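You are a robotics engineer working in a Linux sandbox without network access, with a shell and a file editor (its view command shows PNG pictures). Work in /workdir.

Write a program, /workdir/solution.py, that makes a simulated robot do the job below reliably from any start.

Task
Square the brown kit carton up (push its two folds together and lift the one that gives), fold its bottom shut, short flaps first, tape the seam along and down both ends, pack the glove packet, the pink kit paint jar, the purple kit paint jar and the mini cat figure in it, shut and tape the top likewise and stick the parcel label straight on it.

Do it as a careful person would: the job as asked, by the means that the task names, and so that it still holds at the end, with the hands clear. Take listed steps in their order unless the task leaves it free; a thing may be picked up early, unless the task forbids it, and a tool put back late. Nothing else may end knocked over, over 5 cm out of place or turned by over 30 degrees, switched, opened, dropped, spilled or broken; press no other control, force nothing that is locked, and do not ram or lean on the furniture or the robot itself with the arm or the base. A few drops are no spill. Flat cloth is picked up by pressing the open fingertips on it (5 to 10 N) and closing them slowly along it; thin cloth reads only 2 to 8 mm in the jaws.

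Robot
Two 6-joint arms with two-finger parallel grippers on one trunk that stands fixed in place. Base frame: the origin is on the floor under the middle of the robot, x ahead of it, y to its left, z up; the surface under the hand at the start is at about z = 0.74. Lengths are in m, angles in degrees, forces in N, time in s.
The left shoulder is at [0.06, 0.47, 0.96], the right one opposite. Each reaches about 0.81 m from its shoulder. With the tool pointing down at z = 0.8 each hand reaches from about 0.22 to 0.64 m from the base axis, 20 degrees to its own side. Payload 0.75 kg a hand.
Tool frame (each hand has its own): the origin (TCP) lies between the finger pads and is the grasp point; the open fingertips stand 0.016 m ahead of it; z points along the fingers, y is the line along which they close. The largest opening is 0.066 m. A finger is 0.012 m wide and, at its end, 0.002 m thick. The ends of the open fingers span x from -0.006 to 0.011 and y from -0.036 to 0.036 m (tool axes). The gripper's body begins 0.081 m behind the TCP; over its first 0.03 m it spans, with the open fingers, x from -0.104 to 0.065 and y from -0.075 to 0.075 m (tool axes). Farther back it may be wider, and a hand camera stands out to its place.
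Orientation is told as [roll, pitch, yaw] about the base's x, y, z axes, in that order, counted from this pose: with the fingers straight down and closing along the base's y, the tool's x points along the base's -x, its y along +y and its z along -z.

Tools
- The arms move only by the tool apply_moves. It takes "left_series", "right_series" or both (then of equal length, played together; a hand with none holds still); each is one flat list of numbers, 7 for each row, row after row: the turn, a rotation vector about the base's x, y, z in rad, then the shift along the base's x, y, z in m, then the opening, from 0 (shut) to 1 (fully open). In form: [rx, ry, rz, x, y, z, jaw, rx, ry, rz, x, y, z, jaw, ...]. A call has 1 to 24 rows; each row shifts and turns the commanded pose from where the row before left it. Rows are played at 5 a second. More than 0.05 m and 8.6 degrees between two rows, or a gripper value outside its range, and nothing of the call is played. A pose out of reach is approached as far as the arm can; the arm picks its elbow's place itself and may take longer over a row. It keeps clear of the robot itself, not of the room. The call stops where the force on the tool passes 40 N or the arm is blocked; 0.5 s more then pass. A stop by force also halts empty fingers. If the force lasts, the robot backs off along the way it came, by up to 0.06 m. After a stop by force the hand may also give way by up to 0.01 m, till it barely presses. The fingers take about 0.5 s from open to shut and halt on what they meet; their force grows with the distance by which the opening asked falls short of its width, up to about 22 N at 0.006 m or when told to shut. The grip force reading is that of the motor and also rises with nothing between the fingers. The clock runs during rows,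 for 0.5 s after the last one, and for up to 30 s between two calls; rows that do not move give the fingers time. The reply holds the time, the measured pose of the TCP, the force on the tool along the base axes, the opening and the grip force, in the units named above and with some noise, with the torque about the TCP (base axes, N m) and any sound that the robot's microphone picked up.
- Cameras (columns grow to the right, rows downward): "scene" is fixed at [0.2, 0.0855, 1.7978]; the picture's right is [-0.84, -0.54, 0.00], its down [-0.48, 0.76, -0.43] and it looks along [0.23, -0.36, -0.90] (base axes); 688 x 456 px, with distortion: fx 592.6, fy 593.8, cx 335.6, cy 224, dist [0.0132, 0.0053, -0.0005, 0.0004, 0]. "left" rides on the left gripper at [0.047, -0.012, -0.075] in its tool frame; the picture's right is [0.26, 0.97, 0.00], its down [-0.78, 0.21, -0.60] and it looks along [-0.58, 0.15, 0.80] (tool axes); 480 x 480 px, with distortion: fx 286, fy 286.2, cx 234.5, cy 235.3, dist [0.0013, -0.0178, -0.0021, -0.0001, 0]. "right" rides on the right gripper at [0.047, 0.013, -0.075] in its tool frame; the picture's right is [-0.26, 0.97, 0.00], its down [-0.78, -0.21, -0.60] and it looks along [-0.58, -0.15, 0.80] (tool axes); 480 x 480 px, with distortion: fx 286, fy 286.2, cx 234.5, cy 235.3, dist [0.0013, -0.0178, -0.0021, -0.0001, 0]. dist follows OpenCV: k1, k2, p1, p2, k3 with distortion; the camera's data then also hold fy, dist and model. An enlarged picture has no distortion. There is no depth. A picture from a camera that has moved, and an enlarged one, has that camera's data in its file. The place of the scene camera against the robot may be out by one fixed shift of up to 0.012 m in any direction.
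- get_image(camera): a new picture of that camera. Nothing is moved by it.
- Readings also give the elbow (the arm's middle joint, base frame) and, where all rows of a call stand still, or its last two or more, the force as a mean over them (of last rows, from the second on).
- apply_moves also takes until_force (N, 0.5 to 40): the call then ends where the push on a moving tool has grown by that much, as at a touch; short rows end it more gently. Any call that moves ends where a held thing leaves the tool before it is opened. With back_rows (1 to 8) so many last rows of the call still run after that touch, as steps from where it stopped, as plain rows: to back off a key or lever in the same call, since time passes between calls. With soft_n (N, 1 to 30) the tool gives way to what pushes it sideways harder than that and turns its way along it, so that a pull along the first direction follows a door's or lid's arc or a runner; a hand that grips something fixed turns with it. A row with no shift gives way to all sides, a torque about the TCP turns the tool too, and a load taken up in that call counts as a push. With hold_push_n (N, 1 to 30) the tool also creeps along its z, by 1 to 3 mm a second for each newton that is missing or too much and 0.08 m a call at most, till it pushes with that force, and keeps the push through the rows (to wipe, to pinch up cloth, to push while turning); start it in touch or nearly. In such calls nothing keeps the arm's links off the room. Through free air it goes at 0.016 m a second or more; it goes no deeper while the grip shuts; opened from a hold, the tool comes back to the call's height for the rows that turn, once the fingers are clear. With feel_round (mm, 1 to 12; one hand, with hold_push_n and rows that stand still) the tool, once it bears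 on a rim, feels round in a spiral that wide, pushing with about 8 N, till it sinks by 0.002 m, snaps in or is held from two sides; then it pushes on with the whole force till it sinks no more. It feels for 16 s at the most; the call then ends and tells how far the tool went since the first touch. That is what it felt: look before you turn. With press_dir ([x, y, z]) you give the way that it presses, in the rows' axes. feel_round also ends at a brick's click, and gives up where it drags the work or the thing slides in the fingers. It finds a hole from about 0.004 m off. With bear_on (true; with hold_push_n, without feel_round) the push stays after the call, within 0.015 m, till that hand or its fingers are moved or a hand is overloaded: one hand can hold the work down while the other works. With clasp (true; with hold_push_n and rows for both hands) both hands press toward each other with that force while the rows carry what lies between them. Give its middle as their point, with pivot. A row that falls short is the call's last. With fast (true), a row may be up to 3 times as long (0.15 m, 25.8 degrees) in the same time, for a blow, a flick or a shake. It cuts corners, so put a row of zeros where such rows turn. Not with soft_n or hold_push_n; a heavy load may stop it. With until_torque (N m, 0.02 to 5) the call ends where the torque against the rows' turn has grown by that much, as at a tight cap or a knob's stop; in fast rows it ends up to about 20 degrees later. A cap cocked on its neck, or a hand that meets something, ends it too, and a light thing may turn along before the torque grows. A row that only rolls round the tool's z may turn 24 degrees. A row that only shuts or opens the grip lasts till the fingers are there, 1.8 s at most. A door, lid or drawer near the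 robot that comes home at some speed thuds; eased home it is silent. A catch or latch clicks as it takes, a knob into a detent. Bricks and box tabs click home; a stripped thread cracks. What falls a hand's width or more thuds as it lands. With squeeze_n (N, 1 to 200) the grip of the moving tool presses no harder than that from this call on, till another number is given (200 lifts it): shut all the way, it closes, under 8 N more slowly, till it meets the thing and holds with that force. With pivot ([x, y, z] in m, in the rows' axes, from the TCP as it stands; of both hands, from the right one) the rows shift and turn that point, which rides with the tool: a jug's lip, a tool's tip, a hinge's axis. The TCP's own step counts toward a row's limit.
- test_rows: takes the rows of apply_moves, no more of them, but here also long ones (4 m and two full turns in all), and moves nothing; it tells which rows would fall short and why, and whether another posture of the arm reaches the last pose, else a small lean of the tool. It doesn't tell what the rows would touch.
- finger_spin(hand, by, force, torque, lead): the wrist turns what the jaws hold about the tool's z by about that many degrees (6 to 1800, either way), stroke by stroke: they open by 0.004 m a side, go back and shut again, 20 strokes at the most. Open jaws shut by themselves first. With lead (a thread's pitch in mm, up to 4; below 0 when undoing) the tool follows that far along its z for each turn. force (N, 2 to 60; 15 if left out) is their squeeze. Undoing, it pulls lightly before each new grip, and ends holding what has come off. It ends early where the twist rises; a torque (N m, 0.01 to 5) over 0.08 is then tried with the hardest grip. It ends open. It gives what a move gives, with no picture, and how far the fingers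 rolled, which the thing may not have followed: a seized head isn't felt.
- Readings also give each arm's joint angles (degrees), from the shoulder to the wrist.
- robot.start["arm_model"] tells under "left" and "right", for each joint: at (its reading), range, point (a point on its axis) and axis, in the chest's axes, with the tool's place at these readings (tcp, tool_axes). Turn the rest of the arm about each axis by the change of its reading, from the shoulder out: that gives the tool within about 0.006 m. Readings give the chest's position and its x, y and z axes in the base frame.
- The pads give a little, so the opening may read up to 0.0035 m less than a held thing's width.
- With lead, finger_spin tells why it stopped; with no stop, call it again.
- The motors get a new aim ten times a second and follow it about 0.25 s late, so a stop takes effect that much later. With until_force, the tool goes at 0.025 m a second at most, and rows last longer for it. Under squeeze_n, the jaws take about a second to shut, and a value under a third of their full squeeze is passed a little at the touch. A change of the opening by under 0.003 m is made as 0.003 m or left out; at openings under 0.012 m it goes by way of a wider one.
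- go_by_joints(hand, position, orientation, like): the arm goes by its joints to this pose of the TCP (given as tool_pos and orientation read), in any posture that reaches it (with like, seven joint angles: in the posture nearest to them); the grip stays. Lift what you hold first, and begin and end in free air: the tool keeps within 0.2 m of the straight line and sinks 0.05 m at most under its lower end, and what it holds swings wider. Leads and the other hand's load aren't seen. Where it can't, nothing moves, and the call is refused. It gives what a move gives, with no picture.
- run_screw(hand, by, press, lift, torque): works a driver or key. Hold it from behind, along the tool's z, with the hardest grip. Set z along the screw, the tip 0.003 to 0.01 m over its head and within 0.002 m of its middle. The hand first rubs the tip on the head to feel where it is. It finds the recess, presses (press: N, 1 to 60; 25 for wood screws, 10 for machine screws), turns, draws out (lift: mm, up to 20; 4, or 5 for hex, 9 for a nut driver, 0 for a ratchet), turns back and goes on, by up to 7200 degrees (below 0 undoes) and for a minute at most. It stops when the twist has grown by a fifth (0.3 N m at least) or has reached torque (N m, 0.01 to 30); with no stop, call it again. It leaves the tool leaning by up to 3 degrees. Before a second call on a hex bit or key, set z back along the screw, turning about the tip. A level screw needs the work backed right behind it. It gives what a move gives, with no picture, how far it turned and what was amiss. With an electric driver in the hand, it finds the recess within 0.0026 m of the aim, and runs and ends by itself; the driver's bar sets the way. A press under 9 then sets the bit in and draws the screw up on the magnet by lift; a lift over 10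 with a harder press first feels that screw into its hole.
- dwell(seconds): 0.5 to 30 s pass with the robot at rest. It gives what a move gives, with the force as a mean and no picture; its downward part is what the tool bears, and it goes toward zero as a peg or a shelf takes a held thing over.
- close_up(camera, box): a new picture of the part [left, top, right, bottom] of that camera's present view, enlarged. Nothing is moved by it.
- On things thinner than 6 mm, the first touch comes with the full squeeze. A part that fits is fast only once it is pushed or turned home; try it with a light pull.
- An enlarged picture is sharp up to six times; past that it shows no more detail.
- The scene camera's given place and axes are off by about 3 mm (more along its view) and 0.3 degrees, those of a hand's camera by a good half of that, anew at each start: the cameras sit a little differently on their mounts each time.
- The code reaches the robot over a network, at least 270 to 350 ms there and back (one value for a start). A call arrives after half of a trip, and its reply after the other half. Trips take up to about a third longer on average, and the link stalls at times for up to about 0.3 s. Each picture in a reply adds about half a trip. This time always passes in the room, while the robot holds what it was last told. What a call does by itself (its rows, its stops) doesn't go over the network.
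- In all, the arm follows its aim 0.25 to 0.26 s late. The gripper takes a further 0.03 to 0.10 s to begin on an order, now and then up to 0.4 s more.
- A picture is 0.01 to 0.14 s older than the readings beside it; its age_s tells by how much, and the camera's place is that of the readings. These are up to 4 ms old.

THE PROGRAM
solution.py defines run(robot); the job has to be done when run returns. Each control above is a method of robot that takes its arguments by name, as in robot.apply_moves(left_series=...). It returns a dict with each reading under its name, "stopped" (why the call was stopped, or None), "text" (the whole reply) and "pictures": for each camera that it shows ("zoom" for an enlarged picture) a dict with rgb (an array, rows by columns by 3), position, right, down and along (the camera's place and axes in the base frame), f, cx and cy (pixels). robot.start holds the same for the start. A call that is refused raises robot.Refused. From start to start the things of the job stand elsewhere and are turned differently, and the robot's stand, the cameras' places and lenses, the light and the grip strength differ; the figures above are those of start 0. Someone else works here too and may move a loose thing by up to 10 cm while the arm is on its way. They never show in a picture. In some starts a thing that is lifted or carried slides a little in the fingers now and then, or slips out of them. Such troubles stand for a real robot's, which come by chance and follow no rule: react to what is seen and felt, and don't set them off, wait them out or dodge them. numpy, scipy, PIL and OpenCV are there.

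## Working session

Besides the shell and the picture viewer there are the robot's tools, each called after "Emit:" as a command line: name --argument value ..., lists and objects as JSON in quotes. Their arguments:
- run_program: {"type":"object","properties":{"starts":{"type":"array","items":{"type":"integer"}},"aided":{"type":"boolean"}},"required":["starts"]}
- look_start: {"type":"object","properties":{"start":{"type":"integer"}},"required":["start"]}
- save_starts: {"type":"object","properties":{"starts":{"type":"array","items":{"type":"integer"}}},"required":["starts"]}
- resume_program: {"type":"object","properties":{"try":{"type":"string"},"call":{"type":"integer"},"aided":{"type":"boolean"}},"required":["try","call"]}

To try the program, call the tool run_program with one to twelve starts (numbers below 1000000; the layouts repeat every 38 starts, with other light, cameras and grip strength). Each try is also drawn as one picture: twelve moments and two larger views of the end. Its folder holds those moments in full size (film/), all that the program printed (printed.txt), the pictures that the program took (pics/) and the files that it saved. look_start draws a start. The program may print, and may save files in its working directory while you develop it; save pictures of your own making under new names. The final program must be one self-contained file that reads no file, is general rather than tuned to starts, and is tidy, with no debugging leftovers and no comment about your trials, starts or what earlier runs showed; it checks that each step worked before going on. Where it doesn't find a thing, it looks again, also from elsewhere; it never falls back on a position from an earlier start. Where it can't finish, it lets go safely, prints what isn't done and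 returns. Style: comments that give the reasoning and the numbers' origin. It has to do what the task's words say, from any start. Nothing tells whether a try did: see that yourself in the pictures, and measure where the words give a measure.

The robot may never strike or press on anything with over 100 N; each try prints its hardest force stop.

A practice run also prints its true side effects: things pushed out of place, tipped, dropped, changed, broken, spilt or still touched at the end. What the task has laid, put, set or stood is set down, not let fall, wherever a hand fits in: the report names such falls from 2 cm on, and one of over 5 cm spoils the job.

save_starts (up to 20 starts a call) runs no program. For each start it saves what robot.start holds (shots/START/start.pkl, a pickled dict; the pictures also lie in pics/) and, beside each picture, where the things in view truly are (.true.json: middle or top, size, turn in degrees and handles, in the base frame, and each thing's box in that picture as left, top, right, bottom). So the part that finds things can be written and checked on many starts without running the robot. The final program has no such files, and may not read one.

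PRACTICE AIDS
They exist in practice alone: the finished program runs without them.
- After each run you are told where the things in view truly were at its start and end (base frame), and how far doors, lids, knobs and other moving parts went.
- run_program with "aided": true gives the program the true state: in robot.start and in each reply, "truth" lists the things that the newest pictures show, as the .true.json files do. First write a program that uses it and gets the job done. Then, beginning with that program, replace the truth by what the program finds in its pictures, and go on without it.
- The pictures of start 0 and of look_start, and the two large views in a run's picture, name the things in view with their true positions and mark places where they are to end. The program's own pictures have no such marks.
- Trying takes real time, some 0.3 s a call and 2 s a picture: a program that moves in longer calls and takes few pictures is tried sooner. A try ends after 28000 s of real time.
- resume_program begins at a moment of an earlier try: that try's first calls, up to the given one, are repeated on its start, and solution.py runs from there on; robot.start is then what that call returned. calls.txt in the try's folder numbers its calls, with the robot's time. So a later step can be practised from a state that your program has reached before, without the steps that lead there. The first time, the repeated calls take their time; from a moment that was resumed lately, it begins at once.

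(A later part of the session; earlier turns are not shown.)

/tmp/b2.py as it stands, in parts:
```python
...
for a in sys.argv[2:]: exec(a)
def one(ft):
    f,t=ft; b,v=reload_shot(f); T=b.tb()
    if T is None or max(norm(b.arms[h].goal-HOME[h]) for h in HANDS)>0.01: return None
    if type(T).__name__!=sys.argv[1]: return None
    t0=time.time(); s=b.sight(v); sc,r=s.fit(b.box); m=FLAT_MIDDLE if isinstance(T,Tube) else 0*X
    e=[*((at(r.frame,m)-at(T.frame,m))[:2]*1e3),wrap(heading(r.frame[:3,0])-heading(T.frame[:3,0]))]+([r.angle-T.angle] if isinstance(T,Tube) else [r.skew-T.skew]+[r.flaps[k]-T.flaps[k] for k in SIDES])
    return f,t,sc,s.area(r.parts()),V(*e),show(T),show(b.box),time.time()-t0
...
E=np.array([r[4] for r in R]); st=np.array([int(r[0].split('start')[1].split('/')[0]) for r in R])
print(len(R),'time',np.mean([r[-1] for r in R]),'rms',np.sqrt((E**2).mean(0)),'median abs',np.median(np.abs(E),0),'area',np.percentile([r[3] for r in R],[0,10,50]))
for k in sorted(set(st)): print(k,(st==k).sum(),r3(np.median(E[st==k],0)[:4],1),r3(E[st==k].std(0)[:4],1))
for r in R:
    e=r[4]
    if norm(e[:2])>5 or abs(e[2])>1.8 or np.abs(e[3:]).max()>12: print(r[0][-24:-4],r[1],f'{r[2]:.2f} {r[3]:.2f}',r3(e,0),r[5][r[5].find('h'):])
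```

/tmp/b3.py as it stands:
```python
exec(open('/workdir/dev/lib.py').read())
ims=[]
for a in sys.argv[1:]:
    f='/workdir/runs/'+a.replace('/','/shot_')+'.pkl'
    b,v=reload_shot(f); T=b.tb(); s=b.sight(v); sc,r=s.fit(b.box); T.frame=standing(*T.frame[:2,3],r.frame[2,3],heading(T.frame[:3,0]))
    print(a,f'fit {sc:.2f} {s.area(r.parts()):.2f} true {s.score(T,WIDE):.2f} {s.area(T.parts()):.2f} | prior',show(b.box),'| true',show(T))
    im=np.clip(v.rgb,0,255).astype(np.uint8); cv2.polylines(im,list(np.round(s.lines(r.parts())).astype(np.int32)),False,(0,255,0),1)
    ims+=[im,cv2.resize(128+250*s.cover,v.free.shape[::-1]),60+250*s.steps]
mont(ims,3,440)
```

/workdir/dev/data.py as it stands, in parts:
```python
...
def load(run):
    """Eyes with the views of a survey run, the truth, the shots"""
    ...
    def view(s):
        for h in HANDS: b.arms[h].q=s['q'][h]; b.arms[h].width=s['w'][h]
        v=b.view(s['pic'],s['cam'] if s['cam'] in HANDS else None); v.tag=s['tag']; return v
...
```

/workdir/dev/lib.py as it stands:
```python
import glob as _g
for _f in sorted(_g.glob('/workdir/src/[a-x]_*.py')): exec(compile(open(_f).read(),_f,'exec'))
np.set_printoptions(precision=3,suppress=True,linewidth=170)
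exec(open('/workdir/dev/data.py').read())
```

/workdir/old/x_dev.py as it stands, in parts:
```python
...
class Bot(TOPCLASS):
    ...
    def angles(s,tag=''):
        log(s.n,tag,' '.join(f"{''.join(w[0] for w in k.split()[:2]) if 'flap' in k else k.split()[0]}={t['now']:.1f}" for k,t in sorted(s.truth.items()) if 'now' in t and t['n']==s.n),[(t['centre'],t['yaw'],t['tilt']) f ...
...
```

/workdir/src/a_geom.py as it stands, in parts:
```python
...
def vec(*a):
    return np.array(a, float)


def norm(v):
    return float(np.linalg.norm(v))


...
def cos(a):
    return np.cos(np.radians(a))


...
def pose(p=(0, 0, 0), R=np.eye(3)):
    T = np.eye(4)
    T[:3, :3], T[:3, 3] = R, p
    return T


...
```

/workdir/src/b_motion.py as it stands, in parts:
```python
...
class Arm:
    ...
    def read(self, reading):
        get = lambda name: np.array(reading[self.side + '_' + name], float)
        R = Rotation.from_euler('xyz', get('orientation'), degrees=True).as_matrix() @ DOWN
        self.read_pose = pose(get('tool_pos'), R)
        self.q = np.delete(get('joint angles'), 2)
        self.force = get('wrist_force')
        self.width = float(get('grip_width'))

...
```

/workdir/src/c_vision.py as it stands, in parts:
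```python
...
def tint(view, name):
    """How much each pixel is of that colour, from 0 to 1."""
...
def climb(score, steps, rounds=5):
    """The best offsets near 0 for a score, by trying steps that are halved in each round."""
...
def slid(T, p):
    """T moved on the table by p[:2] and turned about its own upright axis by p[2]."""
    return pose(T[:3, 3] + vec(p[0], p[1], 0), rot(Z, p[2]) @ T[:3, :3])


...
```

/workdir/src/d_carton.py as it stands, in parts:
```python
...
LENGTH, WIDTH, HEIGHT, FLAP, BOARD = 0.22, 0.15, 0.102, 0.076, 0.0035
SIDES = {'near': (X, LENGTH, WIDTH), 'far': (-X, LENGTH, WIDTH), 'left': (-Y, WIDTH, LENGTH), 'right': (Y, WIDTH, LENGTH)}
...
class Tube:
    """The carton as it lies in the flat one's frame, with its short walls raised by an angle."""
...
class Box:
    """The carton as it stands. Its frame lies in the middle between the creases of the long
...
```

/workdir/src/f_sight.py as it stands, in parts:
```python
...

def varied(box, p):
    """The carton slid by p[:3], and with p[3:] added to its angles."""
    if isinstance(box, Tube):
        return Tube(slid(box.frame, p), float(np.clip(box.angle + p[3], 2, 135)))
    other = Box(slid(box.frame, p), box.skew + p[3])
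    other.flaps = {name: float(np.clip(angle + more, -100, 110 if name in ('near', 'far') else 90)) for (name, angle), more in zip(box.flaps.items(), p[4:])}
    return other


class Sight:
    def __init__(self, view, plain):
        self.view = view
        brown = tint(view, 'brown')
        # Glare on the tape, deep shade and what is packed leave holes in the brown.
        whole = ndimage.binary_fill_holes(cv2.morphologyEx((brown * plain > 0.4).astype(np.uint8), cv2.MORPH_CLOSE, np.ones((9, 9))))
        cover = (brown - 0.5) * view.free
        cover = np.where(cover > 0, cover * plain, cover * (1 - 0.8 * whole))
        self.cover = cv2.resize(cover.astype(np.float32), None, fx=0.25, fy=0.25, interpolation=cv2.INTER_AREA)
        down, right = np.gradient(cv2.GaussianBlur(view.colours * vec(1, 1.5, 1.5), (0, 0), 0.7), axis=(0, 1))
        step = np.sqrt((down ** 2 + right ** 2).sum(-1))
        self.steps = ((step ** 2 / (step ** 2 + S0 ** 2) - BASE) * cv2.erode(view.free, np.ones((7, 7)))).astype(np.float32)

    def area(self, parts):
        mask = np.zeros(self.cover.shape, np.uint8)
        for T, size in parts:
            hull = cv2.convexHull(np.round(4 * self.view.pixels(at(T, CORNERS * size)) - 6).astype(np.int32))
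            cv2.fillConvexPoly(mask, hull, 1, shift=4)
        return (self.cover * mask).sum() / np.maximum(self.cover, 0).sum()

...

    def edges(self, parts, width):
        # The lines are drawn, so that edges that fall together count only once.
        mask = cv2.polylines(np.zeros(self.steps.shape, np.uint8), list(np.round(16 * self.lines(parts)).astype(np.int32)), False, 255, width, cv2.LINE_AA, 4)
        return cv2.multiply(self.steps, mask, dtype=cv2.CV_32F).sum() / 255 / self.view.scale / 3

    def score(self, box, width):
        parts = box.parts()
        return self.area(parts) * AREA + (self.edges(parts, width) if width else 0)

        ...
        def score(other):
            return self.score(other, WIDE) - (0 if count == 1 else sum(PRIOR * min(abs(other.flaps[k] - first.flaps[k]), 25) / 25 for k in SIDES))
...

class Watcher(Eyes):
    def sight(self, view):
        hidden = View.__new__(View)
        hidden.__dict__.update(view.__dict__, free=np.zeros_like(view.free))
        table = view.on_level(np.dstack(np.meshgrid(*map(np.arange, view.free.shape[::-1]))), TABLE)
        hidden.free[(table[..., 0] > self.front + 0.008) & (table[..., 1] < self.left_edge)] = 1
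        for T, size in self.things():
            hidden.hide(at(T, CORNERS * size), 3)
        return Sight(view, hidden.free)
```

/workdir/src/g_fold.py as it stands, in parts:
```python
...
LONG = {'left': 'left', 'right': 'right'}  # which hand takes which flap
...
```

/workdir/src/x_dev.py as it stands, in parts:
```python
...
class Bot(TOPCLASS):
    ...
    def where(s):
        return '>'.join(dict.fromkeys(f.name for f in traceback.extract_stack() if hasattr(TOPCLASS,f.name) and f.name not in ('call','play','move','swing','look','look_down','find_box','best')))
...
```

```bash
cd /workdir; python3 - <<'EOF'
s=open('src/f_sight.py').read()
a=s.index('def varied'); b=s.index('    def area')
s=s[:a]+'''def varied(box, p):
    """The carton slid by p[:3], and with p[3:] added to its angles."""
    if isinstance(box, Tube):  # the upper wall, which shows best, stays where it is
        angle = float(np.clip(box.angle + p[3], 2, 135))
        return Tube(slid(box.frame, p) @ pose(X * WIDTH * (cos(box.angle) - cos(angle))), angle)
    other = Box(slid(box.frame, p), box.skew + p[3])
    other.flaps = {name: float(min(box.flaps[name] + more, 110 if name in ('near', 'far') else 90)) for name, more in zip(SIDES, p[4:])}
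    return other


class Sight:
    """A picture made ready for that. plain marks where nothing but the carton can be brown."""

    def __init__(self, view, plain):
        self.view = view
        brown = tint(view, 'brown')
        # Glare on the tape, the print and what is packed leave holes in the brown; deep shade tells nothing.
        whole = ndimage.binary_fill_holes(ndimage.binary_closing(brown * plain > 0.4, iterations=4))
        cover = (brown - 0.5) * view.free
        cover *= np.where(cover > 0, plain, (1 - 0.8 * whole) * np.clip((view.light + 1.4) / 0.7, 0, 1))
        self.cover = cv2.resize(cover, None, fx=0.25, fy=0.25, interpolation=cv2.INTER_AREA)
        slopes = np.gradient(cv2.GaussianBlur(view.colours * vec(1, 1.5, 1.5), (0, 0), 0.7), axis=(0, 1))
        step = np.square(slopes).sum((0, -1)) * np.exp(DARK * np.minimum(view.light, 0))  # the dark is grainier
        self.steps = np.float32((step / (step + S0 ** 2) - BASE) * cv2.erode(view.free, np.ones((7, 7))))

'''+s[b:]
a=s.index('    def score'); b=s.index('class Watcher')
s=s[:a]+'''    def score(self, box):
        parts = box.parts()
        return AREA * self.area(parts) + self.edges(parts, WIDE)

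    def fit(self, guesses, loose):
        """The best carton near any of these guesses. The flaps named loose may stand at any angle."""
        count = 4 if isinstance(guesses[0], Tube) else 8
        steps = vec(0.003, 0.003, 1.5, 2, 4, 4, 4, 4)[:count]
        slide = lambda box, p: varied(box, np.r_[p, np.zeros(count - 3)])
        polish = lambda box, scale, rounds: varied(box, climb(lambda p: self.score(varied(box, p)), steps * scale, rounds))
        guesses = guesses + [slide(box, climb(lambda p: self.area(slide(box, p).parts()), (0.024, 0.024, 8), 4)) for box in guesses]
        guesses = [slide(box, climb(lambda p: self.score(slide(box, p)), (0.006, 0.006, 2), 2)) for box in guesses]
        box = max(guesses, key=self.score)
        for scale in (1, 0.4):
            if count == 4:
                box = max((varied(box, (0, 0, 0, more)) for more in range(-30, 31, 2)), key=self.score)
            for name in loose:
                change = np.array([0] * 4 + [other == name for other in SIDES])
                box = max((varied(box, change * (angle - box.flaps[name])) for angle in range(-72, 110, 4)), key=self.score)
            box = polish(box, scale, 3)
        return box


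S0, BASE, AREA, WIDE, DARK = 0.04, 0.25, 2, 2, 1.0


'''+s[b:]
open('src/f_sight.py','w').write(s)
s=open('/tmp/b2.py').read()
s=s.replace("if T is None or","if T is None or 'start1/' in f or T.frame[2,2]<0.99 or ('/082' in f and isinstance(T,Box)) or")
s=s.replace("sc,r=s.fit(b.box);","r=s.fit(*GL(b,t)); sc=s.score(r);")
s=s.replace("def one(ft)","""def GL(b,t):
    if isinstance(b.box,Tube): return [Tube(b.box.frame,a) for a in (2,88)],()
    return [b.box],[k for k in SIDES if abs(b.box.flaps[k])>20 and (k in LONG or abs(b.box.flaps['left']-50)>20 and b.box.flaps['left']<80)]
def one(ft)""")
open('/tmp/b2.py','w').write(s)
EOF
OMP_NUM_THREADS=1 python3 /tmp/b2.py Box;OMP_NUM_THREADS=1 python3 /tmp/b2.py Tube
```

```text
58 time 1.8458077948668907 rms [ 1.263  2.02   0.212  0.333 18.604  7.846  4.579 26.835] median abs [0.46  0.658 0.124 0.2   6.25  1.6   0.4   0.8  ] area [0.368 0.792 0.941]
4 3 [0.4, 0.0, -0.2, 0.1] [0.8, 0.4, 0.0, 0.0]
5 4 [-0.0, -0.2, 0.0, 0.1] [0.5, 0.2, 0.3, 0.1]
6 5 [0.1, 0.0, 0.0, 0.1] [0.7, 0.4, 0.1, 0.2]
7 25 [0.1, -0.6, -0.0, 0.0] [0.4, 2.6, 0.1, 0.3]
8 13 [0.2, -1.6, 0.1, 0.1] [1.5, 0.4, 0.2, 0.5]
12 4 [-0.7, -0.6, 0.3, 0.2] [1.0, 0.8, 0.2, 0.3]
35 4 [0.9, 0.2, 0.0, 0.1] [3.1, 0.8, 0.3, 0.3]
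084_start7/shot_0308 shut_bottom 4.05 0.92 [0, -2, 0, 0, -24, -1, 2, -1] h99.0 tilt2 sk2.6 n90 f94 l-1 r-1
084_start7/shot_0316 shut_bottom 4.09 0.93 [0, -1, 0, 0, -32, -1, 0, 1] h134.5 sk0.8 n90 f93 l-1 r-1
094_start7/shot_0422 seal 3.01 0.92 [0, -1, 0, 0, 19, 2, 0, -1] h137.1 sk2.0 n91 f93 l90 r90
094_start7/shot_0434 flip 3.12 0.96 [-1, -1, 0, 0, -3, -3, -30, 0] h178.0 sk2.0 n91 f93 l90 r90
096_start7/shot_0471 fill 2.48 0.62 [0, -14, 0, 0, 0, 1, -13, 28] h179.0 sk-2.0 n1 f-0 l-43 r-61
096_start7/shot_0488 fill>shift_box 3.20 0.74 [1, 0, 0, 1, 1, 0, 2, 147] h95.2 sk-2.0 n-1 f0 l-43 r-61
098_start7/shot_0624 shut_top 4.11 0.94 [0, -1, 0, 0, -32, -1, 1, -3] h130.3 sk-2.0 n92 f90 l-43 r-61
102_start7/shot_0743 seal 2.88 0.92 [0, -1, 0, 0, 18, -2, -6, 0] h130.2 sk-2.0 n92 f91 l90 r90
03_start12/shot_0238 shut_bottom 3.85 0.92 [-1, -1, 0, 0, -12, -22, 1, 3] h97.6 sk2.6 n96 f97 l-1 r-1
03_start12/shot_0247 shut_bottom 4.02 0.96 [-1, -1, 0, 0, -22, -8, 0, 2] h127.6 sk0.6 n96 f95 l-1 r-1
03_start35/shot_0160 shut_bottom 3.46 0.90 [6, 2, 1, 0, 2, -1, 6, -5] h93.9 sk2.6 n104 f1 l-2 r0
03_start35/shot_0188 shut_bottom 3.41 0.90 [-2, -1, 0, 0, -4, -36, -1, 0] h98.6 sk2.6 n94 f96 l-1 r-1
03_start35/shot_0199 shut_bottom 3.63 0.95 [1, 0, 0, 0, -14, 7, 0, 0] h129.8 sk0.9 n94 f96 l-1 r-1
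03_start35/shot_0217 seal 3.59 0.95 [1, 0, 0, 0, -9, -13, 0, -2] h131.0 sk1.9 n94 f96 l53 r53
103_start4/shot_0286 shut_bottom 3.62 0.95 [0, -1, 0, 0, -4, -31, 0, 0] h103.4 sk2.6 n84 f102 l0 r-1
103_start5/shot_0195 shut_bottom 4.13 0.95 [1, -1, 0, 0, -46, 1, 1, 0] h95.5 sk2.7 n104 f1 l-2 r0
103_start5/shot_0222 shut_bottom 4.11 0.95 [0, 0, 0, 0, -28, -4, 0, 0] h101.7 sk2.6 n94 f97 l0 r-1
103_start5/shot_0230 shut_bottom 4.24 0.95 [0, 0, 0, 0, -43, -1, 0, 0] h128.6 sk2.6 n94 f97 l0 r-1
103_start6/shot_0170 shut_bottom 3.83 0.96 [0, 0, 0, 0, -35, -4, 0, 0] h100.0 sk2.6 n95 f98 l1 r-1
103_start6/shot_0179 shut_bottom 4.13 0.94 [0, 0, 0, 0, -51, -2, 0, 0] h129.1 sk2.6 n95 f98 l1 r-1
103_start8/shot_0284 shut_bottom 3.26 0.90 [-4, -2, 0, 0, -30, -6, -1, 1] h98.2 tilt2 sk2.6 n96 f96 l-1 r-1
103_start8/shot_0293 shut_bottom 3.89 0.94 [1, -1, 0, 0, -52, 0, 1, 1] h132.0 sk0.9 n96 f95 l-1 r-2
103_start8/shot_0407 seal 2.92 0.93 [1, -2, 0, 0, 15, 11, -1, 0] h135.1 sk2.4 n95 f95 l90 r90
103_start8/shot_0421 swivel 3.10 0.95 [1, -2, 0, -1, 15, 9, -1, -1] h177.1 sk2.4 n95 f95 l90 r90
103_start8/shot_0464 fill>shift_box 2.95 0.84 [0, -1, 0, 1, 1, 0, 3, 139] h90.9 sk-2.4 n1 f1 l-60 r-59
103_start8/shot_0608 shut_top 3.96 0.95 [-1, -1, 0, 0, -45, 0, 0, 0] h133.1 sk-2.4 n93 f90 l-57 r-59
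103_start8/shot_0722 seal 2.91 0.94 [0, -1, 0, 1, 17, 4, -2, 0] h132.7 sk-2.4 n93 f91 l90 r90
55 time 0.644160305369984 rms [ 7.855  3.681 12.051 11.085] median abs [0.427 1.006 0.378 0.   ] area [0.866 0.953 0.957]
0 12 [0.7, 0.4, -0.3, 0.0] [0.6, 0.6, 0.6, 0.1]
2 3 [-0.3, 0.3, 0.6, 0.0] [0.9, 0.6, 0.4, 2.3]
4 4 [-0.8, 0.2, -0.4, 0.1] [0.5, 1.2, 0.5, 1.3]
5 7 [-0.3, 1.5, 0.1, 0.0] [1.9, 7.0, 0.5, 2.9]
6 2 [0.1, 0.5, 0.5, 0.2] [0.3, 0.7, 0.2, 0.2]
7 12 [0.2, 1.0, 0.1, 0.0] [16.0, 3.8, 24.7, 22.5]
8 4 [0.1, 0.4, 0.5, 0.4] [0.5, 0.6, 1.0, 0.5]
12 3 [-0.1, 0.6, 0.3, 0.0] [1.6, 4.6, 0.2, 1.7]
20 3 [-0.7, -1.5, -0.4, 0.0] [0.7, 1.5, 0.4, 0.4]
35 5 [0.1, -0.7, 0.4, 0.0] [0.5, 1.5, 0.3, 0.3]
082_start5/shot_0276 square_up 3.26 0.94 [5, 21, -1, -8] h-104.9 a91.5
082_start7/shot_0170 square_up 2.32 0.87 [-58, -12, -89, 82] h-65.7 a2.0
03_start12/shot_0171 square_up 3.23 0.96 [-3, -9, 0, 4] h-108.7 a89.6
```

Emit:
save_starts --starts '[39,52,70]'

```text
shots/39: start.pkl, pics/000_scene.true.json, pics/000_right.true.json, pics/000_left.true.json
shots/52: start.pkl, pics/000_scene.true.json, pics/000_right.true.json, pics/000_left.true.json
shots/70: start.pkl, pics/000_scene.true.json, pics/000_right.true.json, pics/000_left.true.json
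```

```bash
cd /workdir; python3 - <<'EOF'
import pickle,numpy as np
for k in (1,39,14,52,32,70):
    p=pickle.load(open(f'/workdir/shots/{k}/start.pkl','rb'))['pictures']['scene']; print(k,np.round(p['position'],3),p['f'],np.round(p['along'],2))
EOF
sed -i 's/sc,r=s.fit(b.box);/r=s.fit(*(([Tube(b.box.frame,a) for a in (2,88)],()) if isinstance(b.box,Tube) else ([b.box],LONG))); sc=s.score(r);/; s/s.score(T,WIDE)/s.score(T)/' /tmp/b3.py; OMP_NUM_THREADS=1 python3 /tmp/b3.py 096_start7/0471 096_start7/0488 082_start5/0276
```

```text
1 [0.385 0.568 1.455] 490.3 [ 0.1  -0.72 -0.69]
39 [0.254 0.35  1.941] 616.5 [ 0.16 -0.37 -0.92]
14 [ 0.275 -0.716  1.544] 616.5 [ 0.21  0.55 -0.81]
52 [0.244 0.101 1.738] 472.3 [ 0.21 -0.3  -0.93]
32 [ 0.233 -0.904  1.395] 616.5 [ 0.31  0.7  -0.65]
70 [ 0.216 -0.12   1.778] 607.9 [ 0.31 -0.08 -0.95]
096_start7/0471 fit 2.48 0.62 true 3.09 0.59 | prior [399, -155, 845] h176.3 sk-2.0 n1 f-0 l-56 r-56 | true [389, -177, 845] h179.0 sk-2.0 n1 f-0 l-43 r-61
096_start7/0488 fit 3.20 0.74 true 2.91 0.44 | prior [339, -35, 845] h90.0 sk-2.0 n1 f-0 l-43 r-61 | true [349, -36, 845] h95.2 sk-2.0 n-1 f0 l-43 r-61
082_start5/0276 fit 3.26 0.94 true 3.23 0.96 | prior [513, -26, 740] h-103.2 a80.0 | true [526, -25, 740] h-104.9 a91.5
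```

View /workdir/v/a.png

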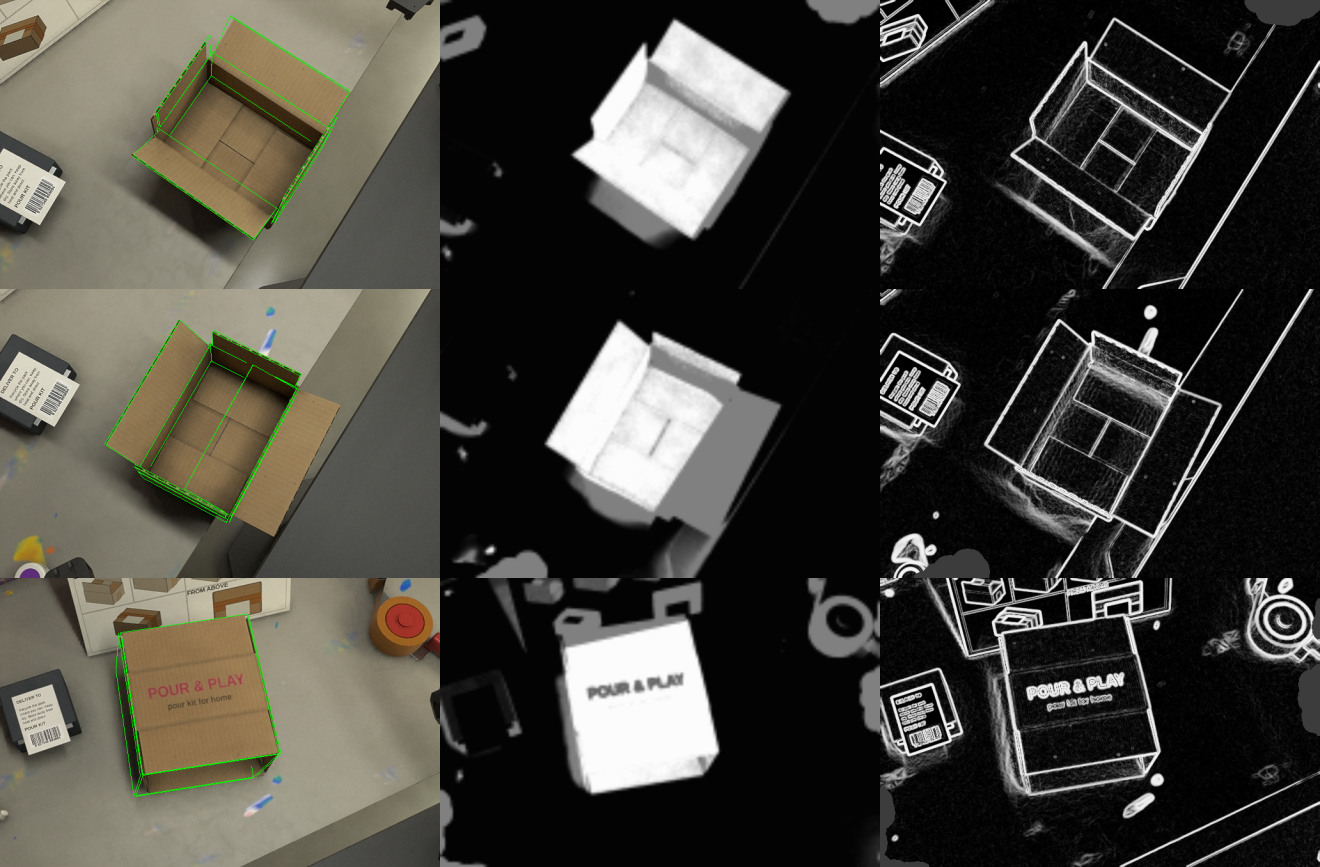

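```bash
cd /workdir; python3 - <<'EOF'
s=open('src/f_sight.py').read()
a=s.index('    def score'); b=s.index('class Watcher')
s=s[:a]+'''    def score(self, box):
        parts = box.parts()
        return 2 * self.area(parts) + self.edges(parts)

    def fit(self, guesses, swings):
        """The best carton near any of these guesses; swings gives the angles to try for some flaps.
        A short flap that is folded hardly shows against the inside, and is left as it is."""
        free = [1] * 4 + [name in swings or abs(angle) < 15 or name in LONG and angle < 85 for name, angle in getattr(guesses[0], 'flaps', {}).items()]
        steps, spread = vec(0.003, 0.003, 1.5, 2, 4, 4, 4, 4)[:len(free)][np.flatnonzero(free)], np.eye(len(free))[np.flatnonzero(free)]
        best = lambda boxes: max(boxes, key=self.score)
        slide = lambda box, p: varied(box, np.r_[p, np.zeros(len(free) - 3)])
        guesses = guesses + [slide(box, climb(lambda p: self.area(slide(box, p).parts()), (0.024, 0.024, 8), 4)) for box in guesses]
        guesses = [best(slide(box, (x, y, 0)) for x, y in product(np.arange(-0.018, 0.019, 0.006), repeat=2)) for box in guesses]
        box = best([slide(box, climb(lambda p: self.score(slide(box, p)), (0.004, 0.004, 3), 2)) for box in guesses])
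        for scale in (1, 0.4):
            if isinstance(box, Tube):
                box = best(varied(box, (0, 0, 0, more)) for more in range(-30, 31, 2))
            for name, angles in swings.items():
                box = best(varied(box, [0] * 4 + [(other == name) * (angle - box.flaps[name]) for other in SIDES]) for angle in angles)
            box = varied(box, climb(lambda p: self.score(varied(box, p @ spread)), steps * scale, 3) @ spread)
        return box


'''+s[b:]
s=s.replace("np.exp(DARK * np.minimum(view.light, 0))","np.exp(np.minimum(view.light, 0))").replace("(step + S0 ** 2) - BASE","(step + 0.04 ** 2) - 0.25")
s=s.replace("def edges(self, parts, width)","def edges(self, parts)").replace("255, width, cv2","255, 2, cv2").replace("np.where(cover > 0, plain,","np.where(cover > 0, 0.25 + 0.75 * plain,")
s=s.replace("(self.cover * mask).sum() / np.maximum(self.cover, 0).sum()","(self.cover * mask).sum() / self.whole")
s=s.replace("        slopes = np.gradient","        self.whole = self.cover[self.cover > 0.2].sum() + 100\n        slopes = np.gradient")
open('src/f_sight.py','w').write(s)
s=open('/tmp/b2.py').read()
a=s.index('def GL'); b=s.index('def one')
s=s[:a]+'''def GL(b,t):
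    if isinstance(b.box,Tube): return [Tube(b.box.frame,a) for a in (2,88)],{}
    f=b.box.flaps['left']; return [b.box],({k:range(-72,5,4) for k in LONG} if t=='fill' else {k:range(-6,91,4) for k in LONG} if 20<f<80 else {k:range(30,91,4) for k in LONG} if t=='seal' else {})
'''+s[b:]
s=s.replace("[r.flaps[k]-T.flaps[k] for k in SIDES]","[r.flaps[k]-T.flaps[k] for k in LONG]").replace("'area',np.percentile([r[3] for r in R],[0,10,50])","'area',np.percentile([r[3] for r in R],[0,10,50]),'edges',np.percentile([r[2]-2*r[3] for r in R],[0,10,50])")
s=s.replace("for k in sorted(set(st))","for k in ()").replace("norm(e[:2])>5 or abs(e[2])>1.8 or np.abs(e[3:]).max()>12","norm(e[:2])>3.5 or abs(e[2])>1.5 or np.abs(e[3:]).max()>6")
open('/tmp/b2.py','w').write(s)
EOF
OMP_NUM_THREADS=1 python3 /tmp/b2.py Box;OMP_NUM_THREADS=1 python3 /tmp/b2.py Tube
```

```text
58 time 1.2214993690622264 rms [0.82  1.044 0.22  0.425 1.116 1.414] median abs [0.431 0.638 0.123 0.2   0.4   0.8  ] area [0.337 0.701 0.873] edges [1.018 1.184 1.763]
103_start8/shot_0284 shut_bottom 3.43 0.89 [3, -3, 0, 0, 4, -4] h98.2 tilt2 sk2.6 n96 f96 l-1 r-1
55 time 1.0605142550034956 rms [ 7.87   3.678 12.05  11.104] median abs [0.482 1.058 0.338 0.   ] area [0.83  0.905 0.911] edges [0.586 0.874 0.96 ]
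082_start5/shot_0276 square_up 3.19 0.90 [5, 20, -1, -8] h-104.9 a91.5
082_start7/shot_0170 square_up 2.25 0.83 [-58, -12, -89, 82] h-65.7 a2.0
03_start12/shot_0171 square_up 3.11 0.90 [-4, -9, 0, 4] h-108.7 a89.6
103_start8/shot_0140 square_up 2.77 0.90 [0, 1, -2, 1] h-91.0 a2.0
```

```bash
cd /workdir; tail -12 runs/103_start8/log.txt | cut -c1-220; cat runs/103_start8/cks.txt | tr '\n' ';'; ls runs/103_start8 | grep -v shot_ | tr '\n' ' '; ls runs/103_start8/film; cat dev/plan.py; cat /tmp/p4.py
```

```text
435 flip [400, -158, 844] h176.9 sk-2.4 n1 f1 l-0 r0 d[10, 1],-1
450 fill [396, -154, 844] h176.1 sk-2.4 n1 f1 l-60 r-59 d[-4, 5],-1
464 fill>shift_box [333, -36, 844] h90.9 sk-2.4 n1 f1 l-60 r-59 d[2, -1],1
543 in box [('glove', [-52, -8, -85], -90, 0), ('kit p', [2, 47, -76], 54, 0), ('kit p', [0, -44, -76], -81, 0), ('mini ', [2, -1, -63], 5, 0)]
559 fill>shift_box [376, -160, 844] h131.2 sk-2.4 n-1 f-0 l-60 r-59 d[1, 0],0
608 shut_top [379, -162, 844] h133.1 sk-2.4 n93 f90 l-57 r-59 d[4, -2],2
608 best seal>fold_long>bend left [0.0, -40.0, 325.0, -0.3] 6
629 seal [379, -162, 844] h133.0 sk-2.4 n93 f90 l44 r48 d[0, 0],-0
634 check tape ok [-4, -1, 0]
652 sight 0.70 droop 1.0 true 2.4
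710 tape  F -52 -45 snap-31 -31 -17 -3 17 S -82 -66 -50 -33 -8 0 27 44 62 80 97 S N snap125 | lat,rot [-2, -6] [35, 4]
722 seal [380, -161, 844] h132.7 sk-2.4 n93 f91 l90 r90 d[1, 1],-0
survey 35 70;clear_table 118 220;square_up 214 385;shut_bottom 293 544;seal_bottom 407 738;swivel 421 763;flip 435 808;fill 559 1036;shut_top 608 1125;seal_top 722 1323;take_label 729 1342;stick_label 744 1382;calls.txt ck_clear_table.pkl ck_fill.pkl ck_flip.pkl ck_seal_bottom.pkl ck_seal_top.pkl ck_shut_bottom.pkl ck_shut_top.pkl ck_square_up.pkl ck_stick_label.pkl ck_survey.pkl ck_swivel.pkl ck_take_label.pkl cks.txt film film.png log.txt pics printed.txt solution.py 00_0s.png
01_40s.png
02_103s.png
03_146s.png
04_210s.png
05_328s.png
06_459s.png
07_707s.png
08_833s.png
09_978s.png
10_1207s.png
11_1382s.png
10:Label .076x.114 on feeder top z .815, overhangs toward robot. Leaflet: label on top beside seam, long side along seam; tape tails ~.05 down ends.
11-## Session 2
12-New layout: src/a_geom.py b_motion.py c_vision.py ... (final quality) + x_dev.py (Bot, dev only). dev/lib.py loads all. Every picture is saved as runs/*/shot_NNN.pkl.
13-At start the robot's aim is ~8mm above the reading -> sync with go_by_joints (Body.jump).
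--
--
57:- batch 103 (0 1 2 4 5 6 8 12 35): 0 no open; 2 carton pushed away in lift; 1,5,35 cut pose unreachable; 4 first short flap 84; 6,12 fold_long slid; 8 near tape + label on finger
"""kinematic stand-in: Dry(start) has the true layout and perfect arms"""
exec(open('/workdir/dev/lib.py').read())
import sys,traceback,copy
DB=pickle.load(open('/workdir/dev/db.pkl','rb')); FRICTION[:]=0; SAG[:]=0
class Fake:
    class Refused(Exception): pass
    def __init__(s,start):
        s.start=pickle.load(open(f'/workdir/shots/{start}/start.pkl','rb')); s.rd=dict(s.start); s.n=s.rows=0; s.cmd={}; s.hold=0.002
        for h in HANDS: s.put(h,HOME[h]); s.start.update({k:v for k,v in s.rd.items() if k!='pictures'})
    def put(s,h,T):
        q=ik(h,T); s.cmd[h]=T
        if q is not None: s.rd[h+'_joint angles']=list(np.insert(q,2,0))
        s.rd[h+'_tool_pos']=list(T[:3,3]); s.rd[h+'_orientation']=Rotation.from_matrix(T[:3,:3]@DOWN.T).as_euler('xyz',degrees=True)
    def reply(s): s.n+=1; return dict(s.rd,text='',stopped=None,pictures={})
    def apply_moves(s,left_series=None,right_series=None,**k):
        s.rows+=len(left_series or right_series)//7
        for h,r in (('left',left_series),('right',right_series)):
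            if r:
                T=s.cmd[h]
                for row in np.reshape(r,(-1,7)): T=pose(T[:3,3]+row[3:6],Rotation.from_rotvec(row[:3]).as_matrix()@T[:3,:3])
                s.put(h,T); s.rd[h+'_grip_width']=max(row[6]*0.066,s.hold if 'squeeze_n' in k or s.rd[h+'_grip_width']==s.hold else 0)
        return s.reply()
    def __getattr__(s,n): return lambda **k:s.reply()
class Dry(TOPCLASS):
    def __init__(s,start):
        F=Fake(start); st=pickle.load(open(f'/workdir/shots/{start}/start.pkl','rb')); R=copy.copy(F.start)
        s.mk=None; F.start=st; TOPCLASS.__init__(s,F)
        for h in HANDS: s.arms[h].read(F.rd); s.arms[h].restart()
        d=DB[start]; s.places=dict(d['places']); s.box=Tube(d['flat']); s.front,s.left_edge=d['edges'] or (0.25,0.42)
        s.places.setdefault(LEAFLET,standing(0.68,-0.25,TABLE,0)); s.places.setdefault(GUN,standing(0.52,-0.64,0.769,5)); s.notes=[]; s.start=start
    def ck(s,n): pass
    def lower(s,*a,**k): pass
    def pin_ledge(s,w,h): K=s.box.frame; TOPCLASS.pin_ledge(s,w,h); s.box.frame=K; return 0
    def roll(s,face,along,slope,off):
        TOPCLASS.roll(s,face,along,slope,off); return ['rip'] if off<0 else []
    def sight_gun(s): return 1
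    def feel_table(s,*a): TOPCLASS.feel_table(s,*a); return 0
    def check_place(s,side,name): return np.eye(4)
    def find_box(s,*a,**k): s.go_home(*HANDS); return True
    def find_again(s,name): raise Trouble('find again '+name)
    def rate(s,*a,**k): s.found=TOPCLASS.rate(s,*a,**k); return s.found
    def best(s,side,make,*a,**k):
        o=TOPCLASS.best(s,side,make,*a,**k); s.rate(side,[make(*o)],*a[1:4]); s.notes.append(f"{sys._getframe(1).f_code.co_name[:6]}.{side[0]}{s.found[0]*1e3:.0f}"); s.way=o; return o
    def pick(s,side,name,T):
        s.robot.hold=SIZES[name][1]; s.notes.append(f"{side[0]}:{name[:3]}{np.degrees(np.arccos(min(1,-T[2,2]))):.0f}"); return TOPCLASS.pick(s,side,name,T)
    def take_gun(s): s.robot.hold=0.022; TOPCLASS.take_gun(s)
    def return_gun(s): TOPCLASS.return_gun(s); s.robot.hold=0.002
    def release(s,*a): s.robot.hold=0.002; return TOPCLASS.release(s,*a)
def each(f,starts=None):
    from multiprocessing import Pool
    global _f; _f=f
    with Pool(2) as p:
        for line in p.imap(_one,starts or [int(a) for a in sys.argv[1:]] or range(38)): print(line,flush=True)
def _one(start):
    b=Dry(start); t0=time.time()
    try: r=_f(b) or ''
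    except Trouble as e: r=f'TROUBLE {e} in '+'>'.join(f.name for f in traceback.extract_tb(e.__traceback__)[2:])
    return f"{start} {' '.join(b.notes)} {r} [{b.robot.n} calls {b.robot.rows} rows {time.time()-t0:.0f}s]"
def why(b,side,path,boxes,width=0.0):
    arm=b.arms[side]; out=[]
    for T in path:
        q=arm.joints_for(T)
        if q is None: out.append('ik'); continue
        R=b.room(side,[],width); pts=at(T,R.points); g=[gap(pts,[x]) for x in boxes]; k=int(np.argmin(g))
        w=R.points[np.argmin([gap(p[None],[boxes[k]]) for p in pts])]
        out.append(f"s{slack(side,q)*1e3:.0f} a{R.clearance(q)*1e3:.0f} g{g[k]*1e3:.0f}#{k-len(boxes)}{mm(w)} q{r3(q,0)}")
    return '\n   '.join(out)
exec(open('/workdir/dev/plan.py').read())
def f(b):
    b.clear_table(); b.notes.clear()
    if b.start in (3,30,28,34,29): b.box=Tube(standing(0.35,-0.19,TABLE,-90)@pose(-LEDGE*vec(1,1,0)),80)
    else: b.square_up()
    b.notes.clear()
    for n in 'shut_bottom seal swivel flip fill shut_top seal take_label stick_label'.split(): getattr(b,n)()
    b.notes=[n for n in b.notes if ':' not in n and int(re.findall(r'-?\d+$',n)[0])<8]
each(f)
```

```bash
cd /workdir; python3 - <<'EOF'
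import cv2,numpy as np
a=cv2.imread('runs/103_start8/film.png'); print(a.shape)
h=a.shape[0]; cv2.imwrite('v/a.png',cv2.resize(a[int(h*0.6):],None,fx=0.7,fy=0.7,interpolation=cv2.INTER_AREA))
EOF
sed -n '730,745p' runs/103_start8/calls.txt | cut -c1-150
```

```text
(1000, 1280, 3)
730 1347.2 s apply_moves
731 1348.3 s apply_moves
732 1349.3 s apply_moves
733 1350.4 s apply_moves
734 1354.3 s apply_moves
735 1357.3 s apply_moves
736 1358.3 s apply_moves
737 1360.2 s apply_moves
738 1362.7 s apply_moves
739 1365.4 s apply_moves
740 1366.9 s apply_moves
741 1372.6 s apply_moves
742 1373.6 s apply_moves
743 1378.5 s apply_moves
744 1381.6 s apply_moves
```

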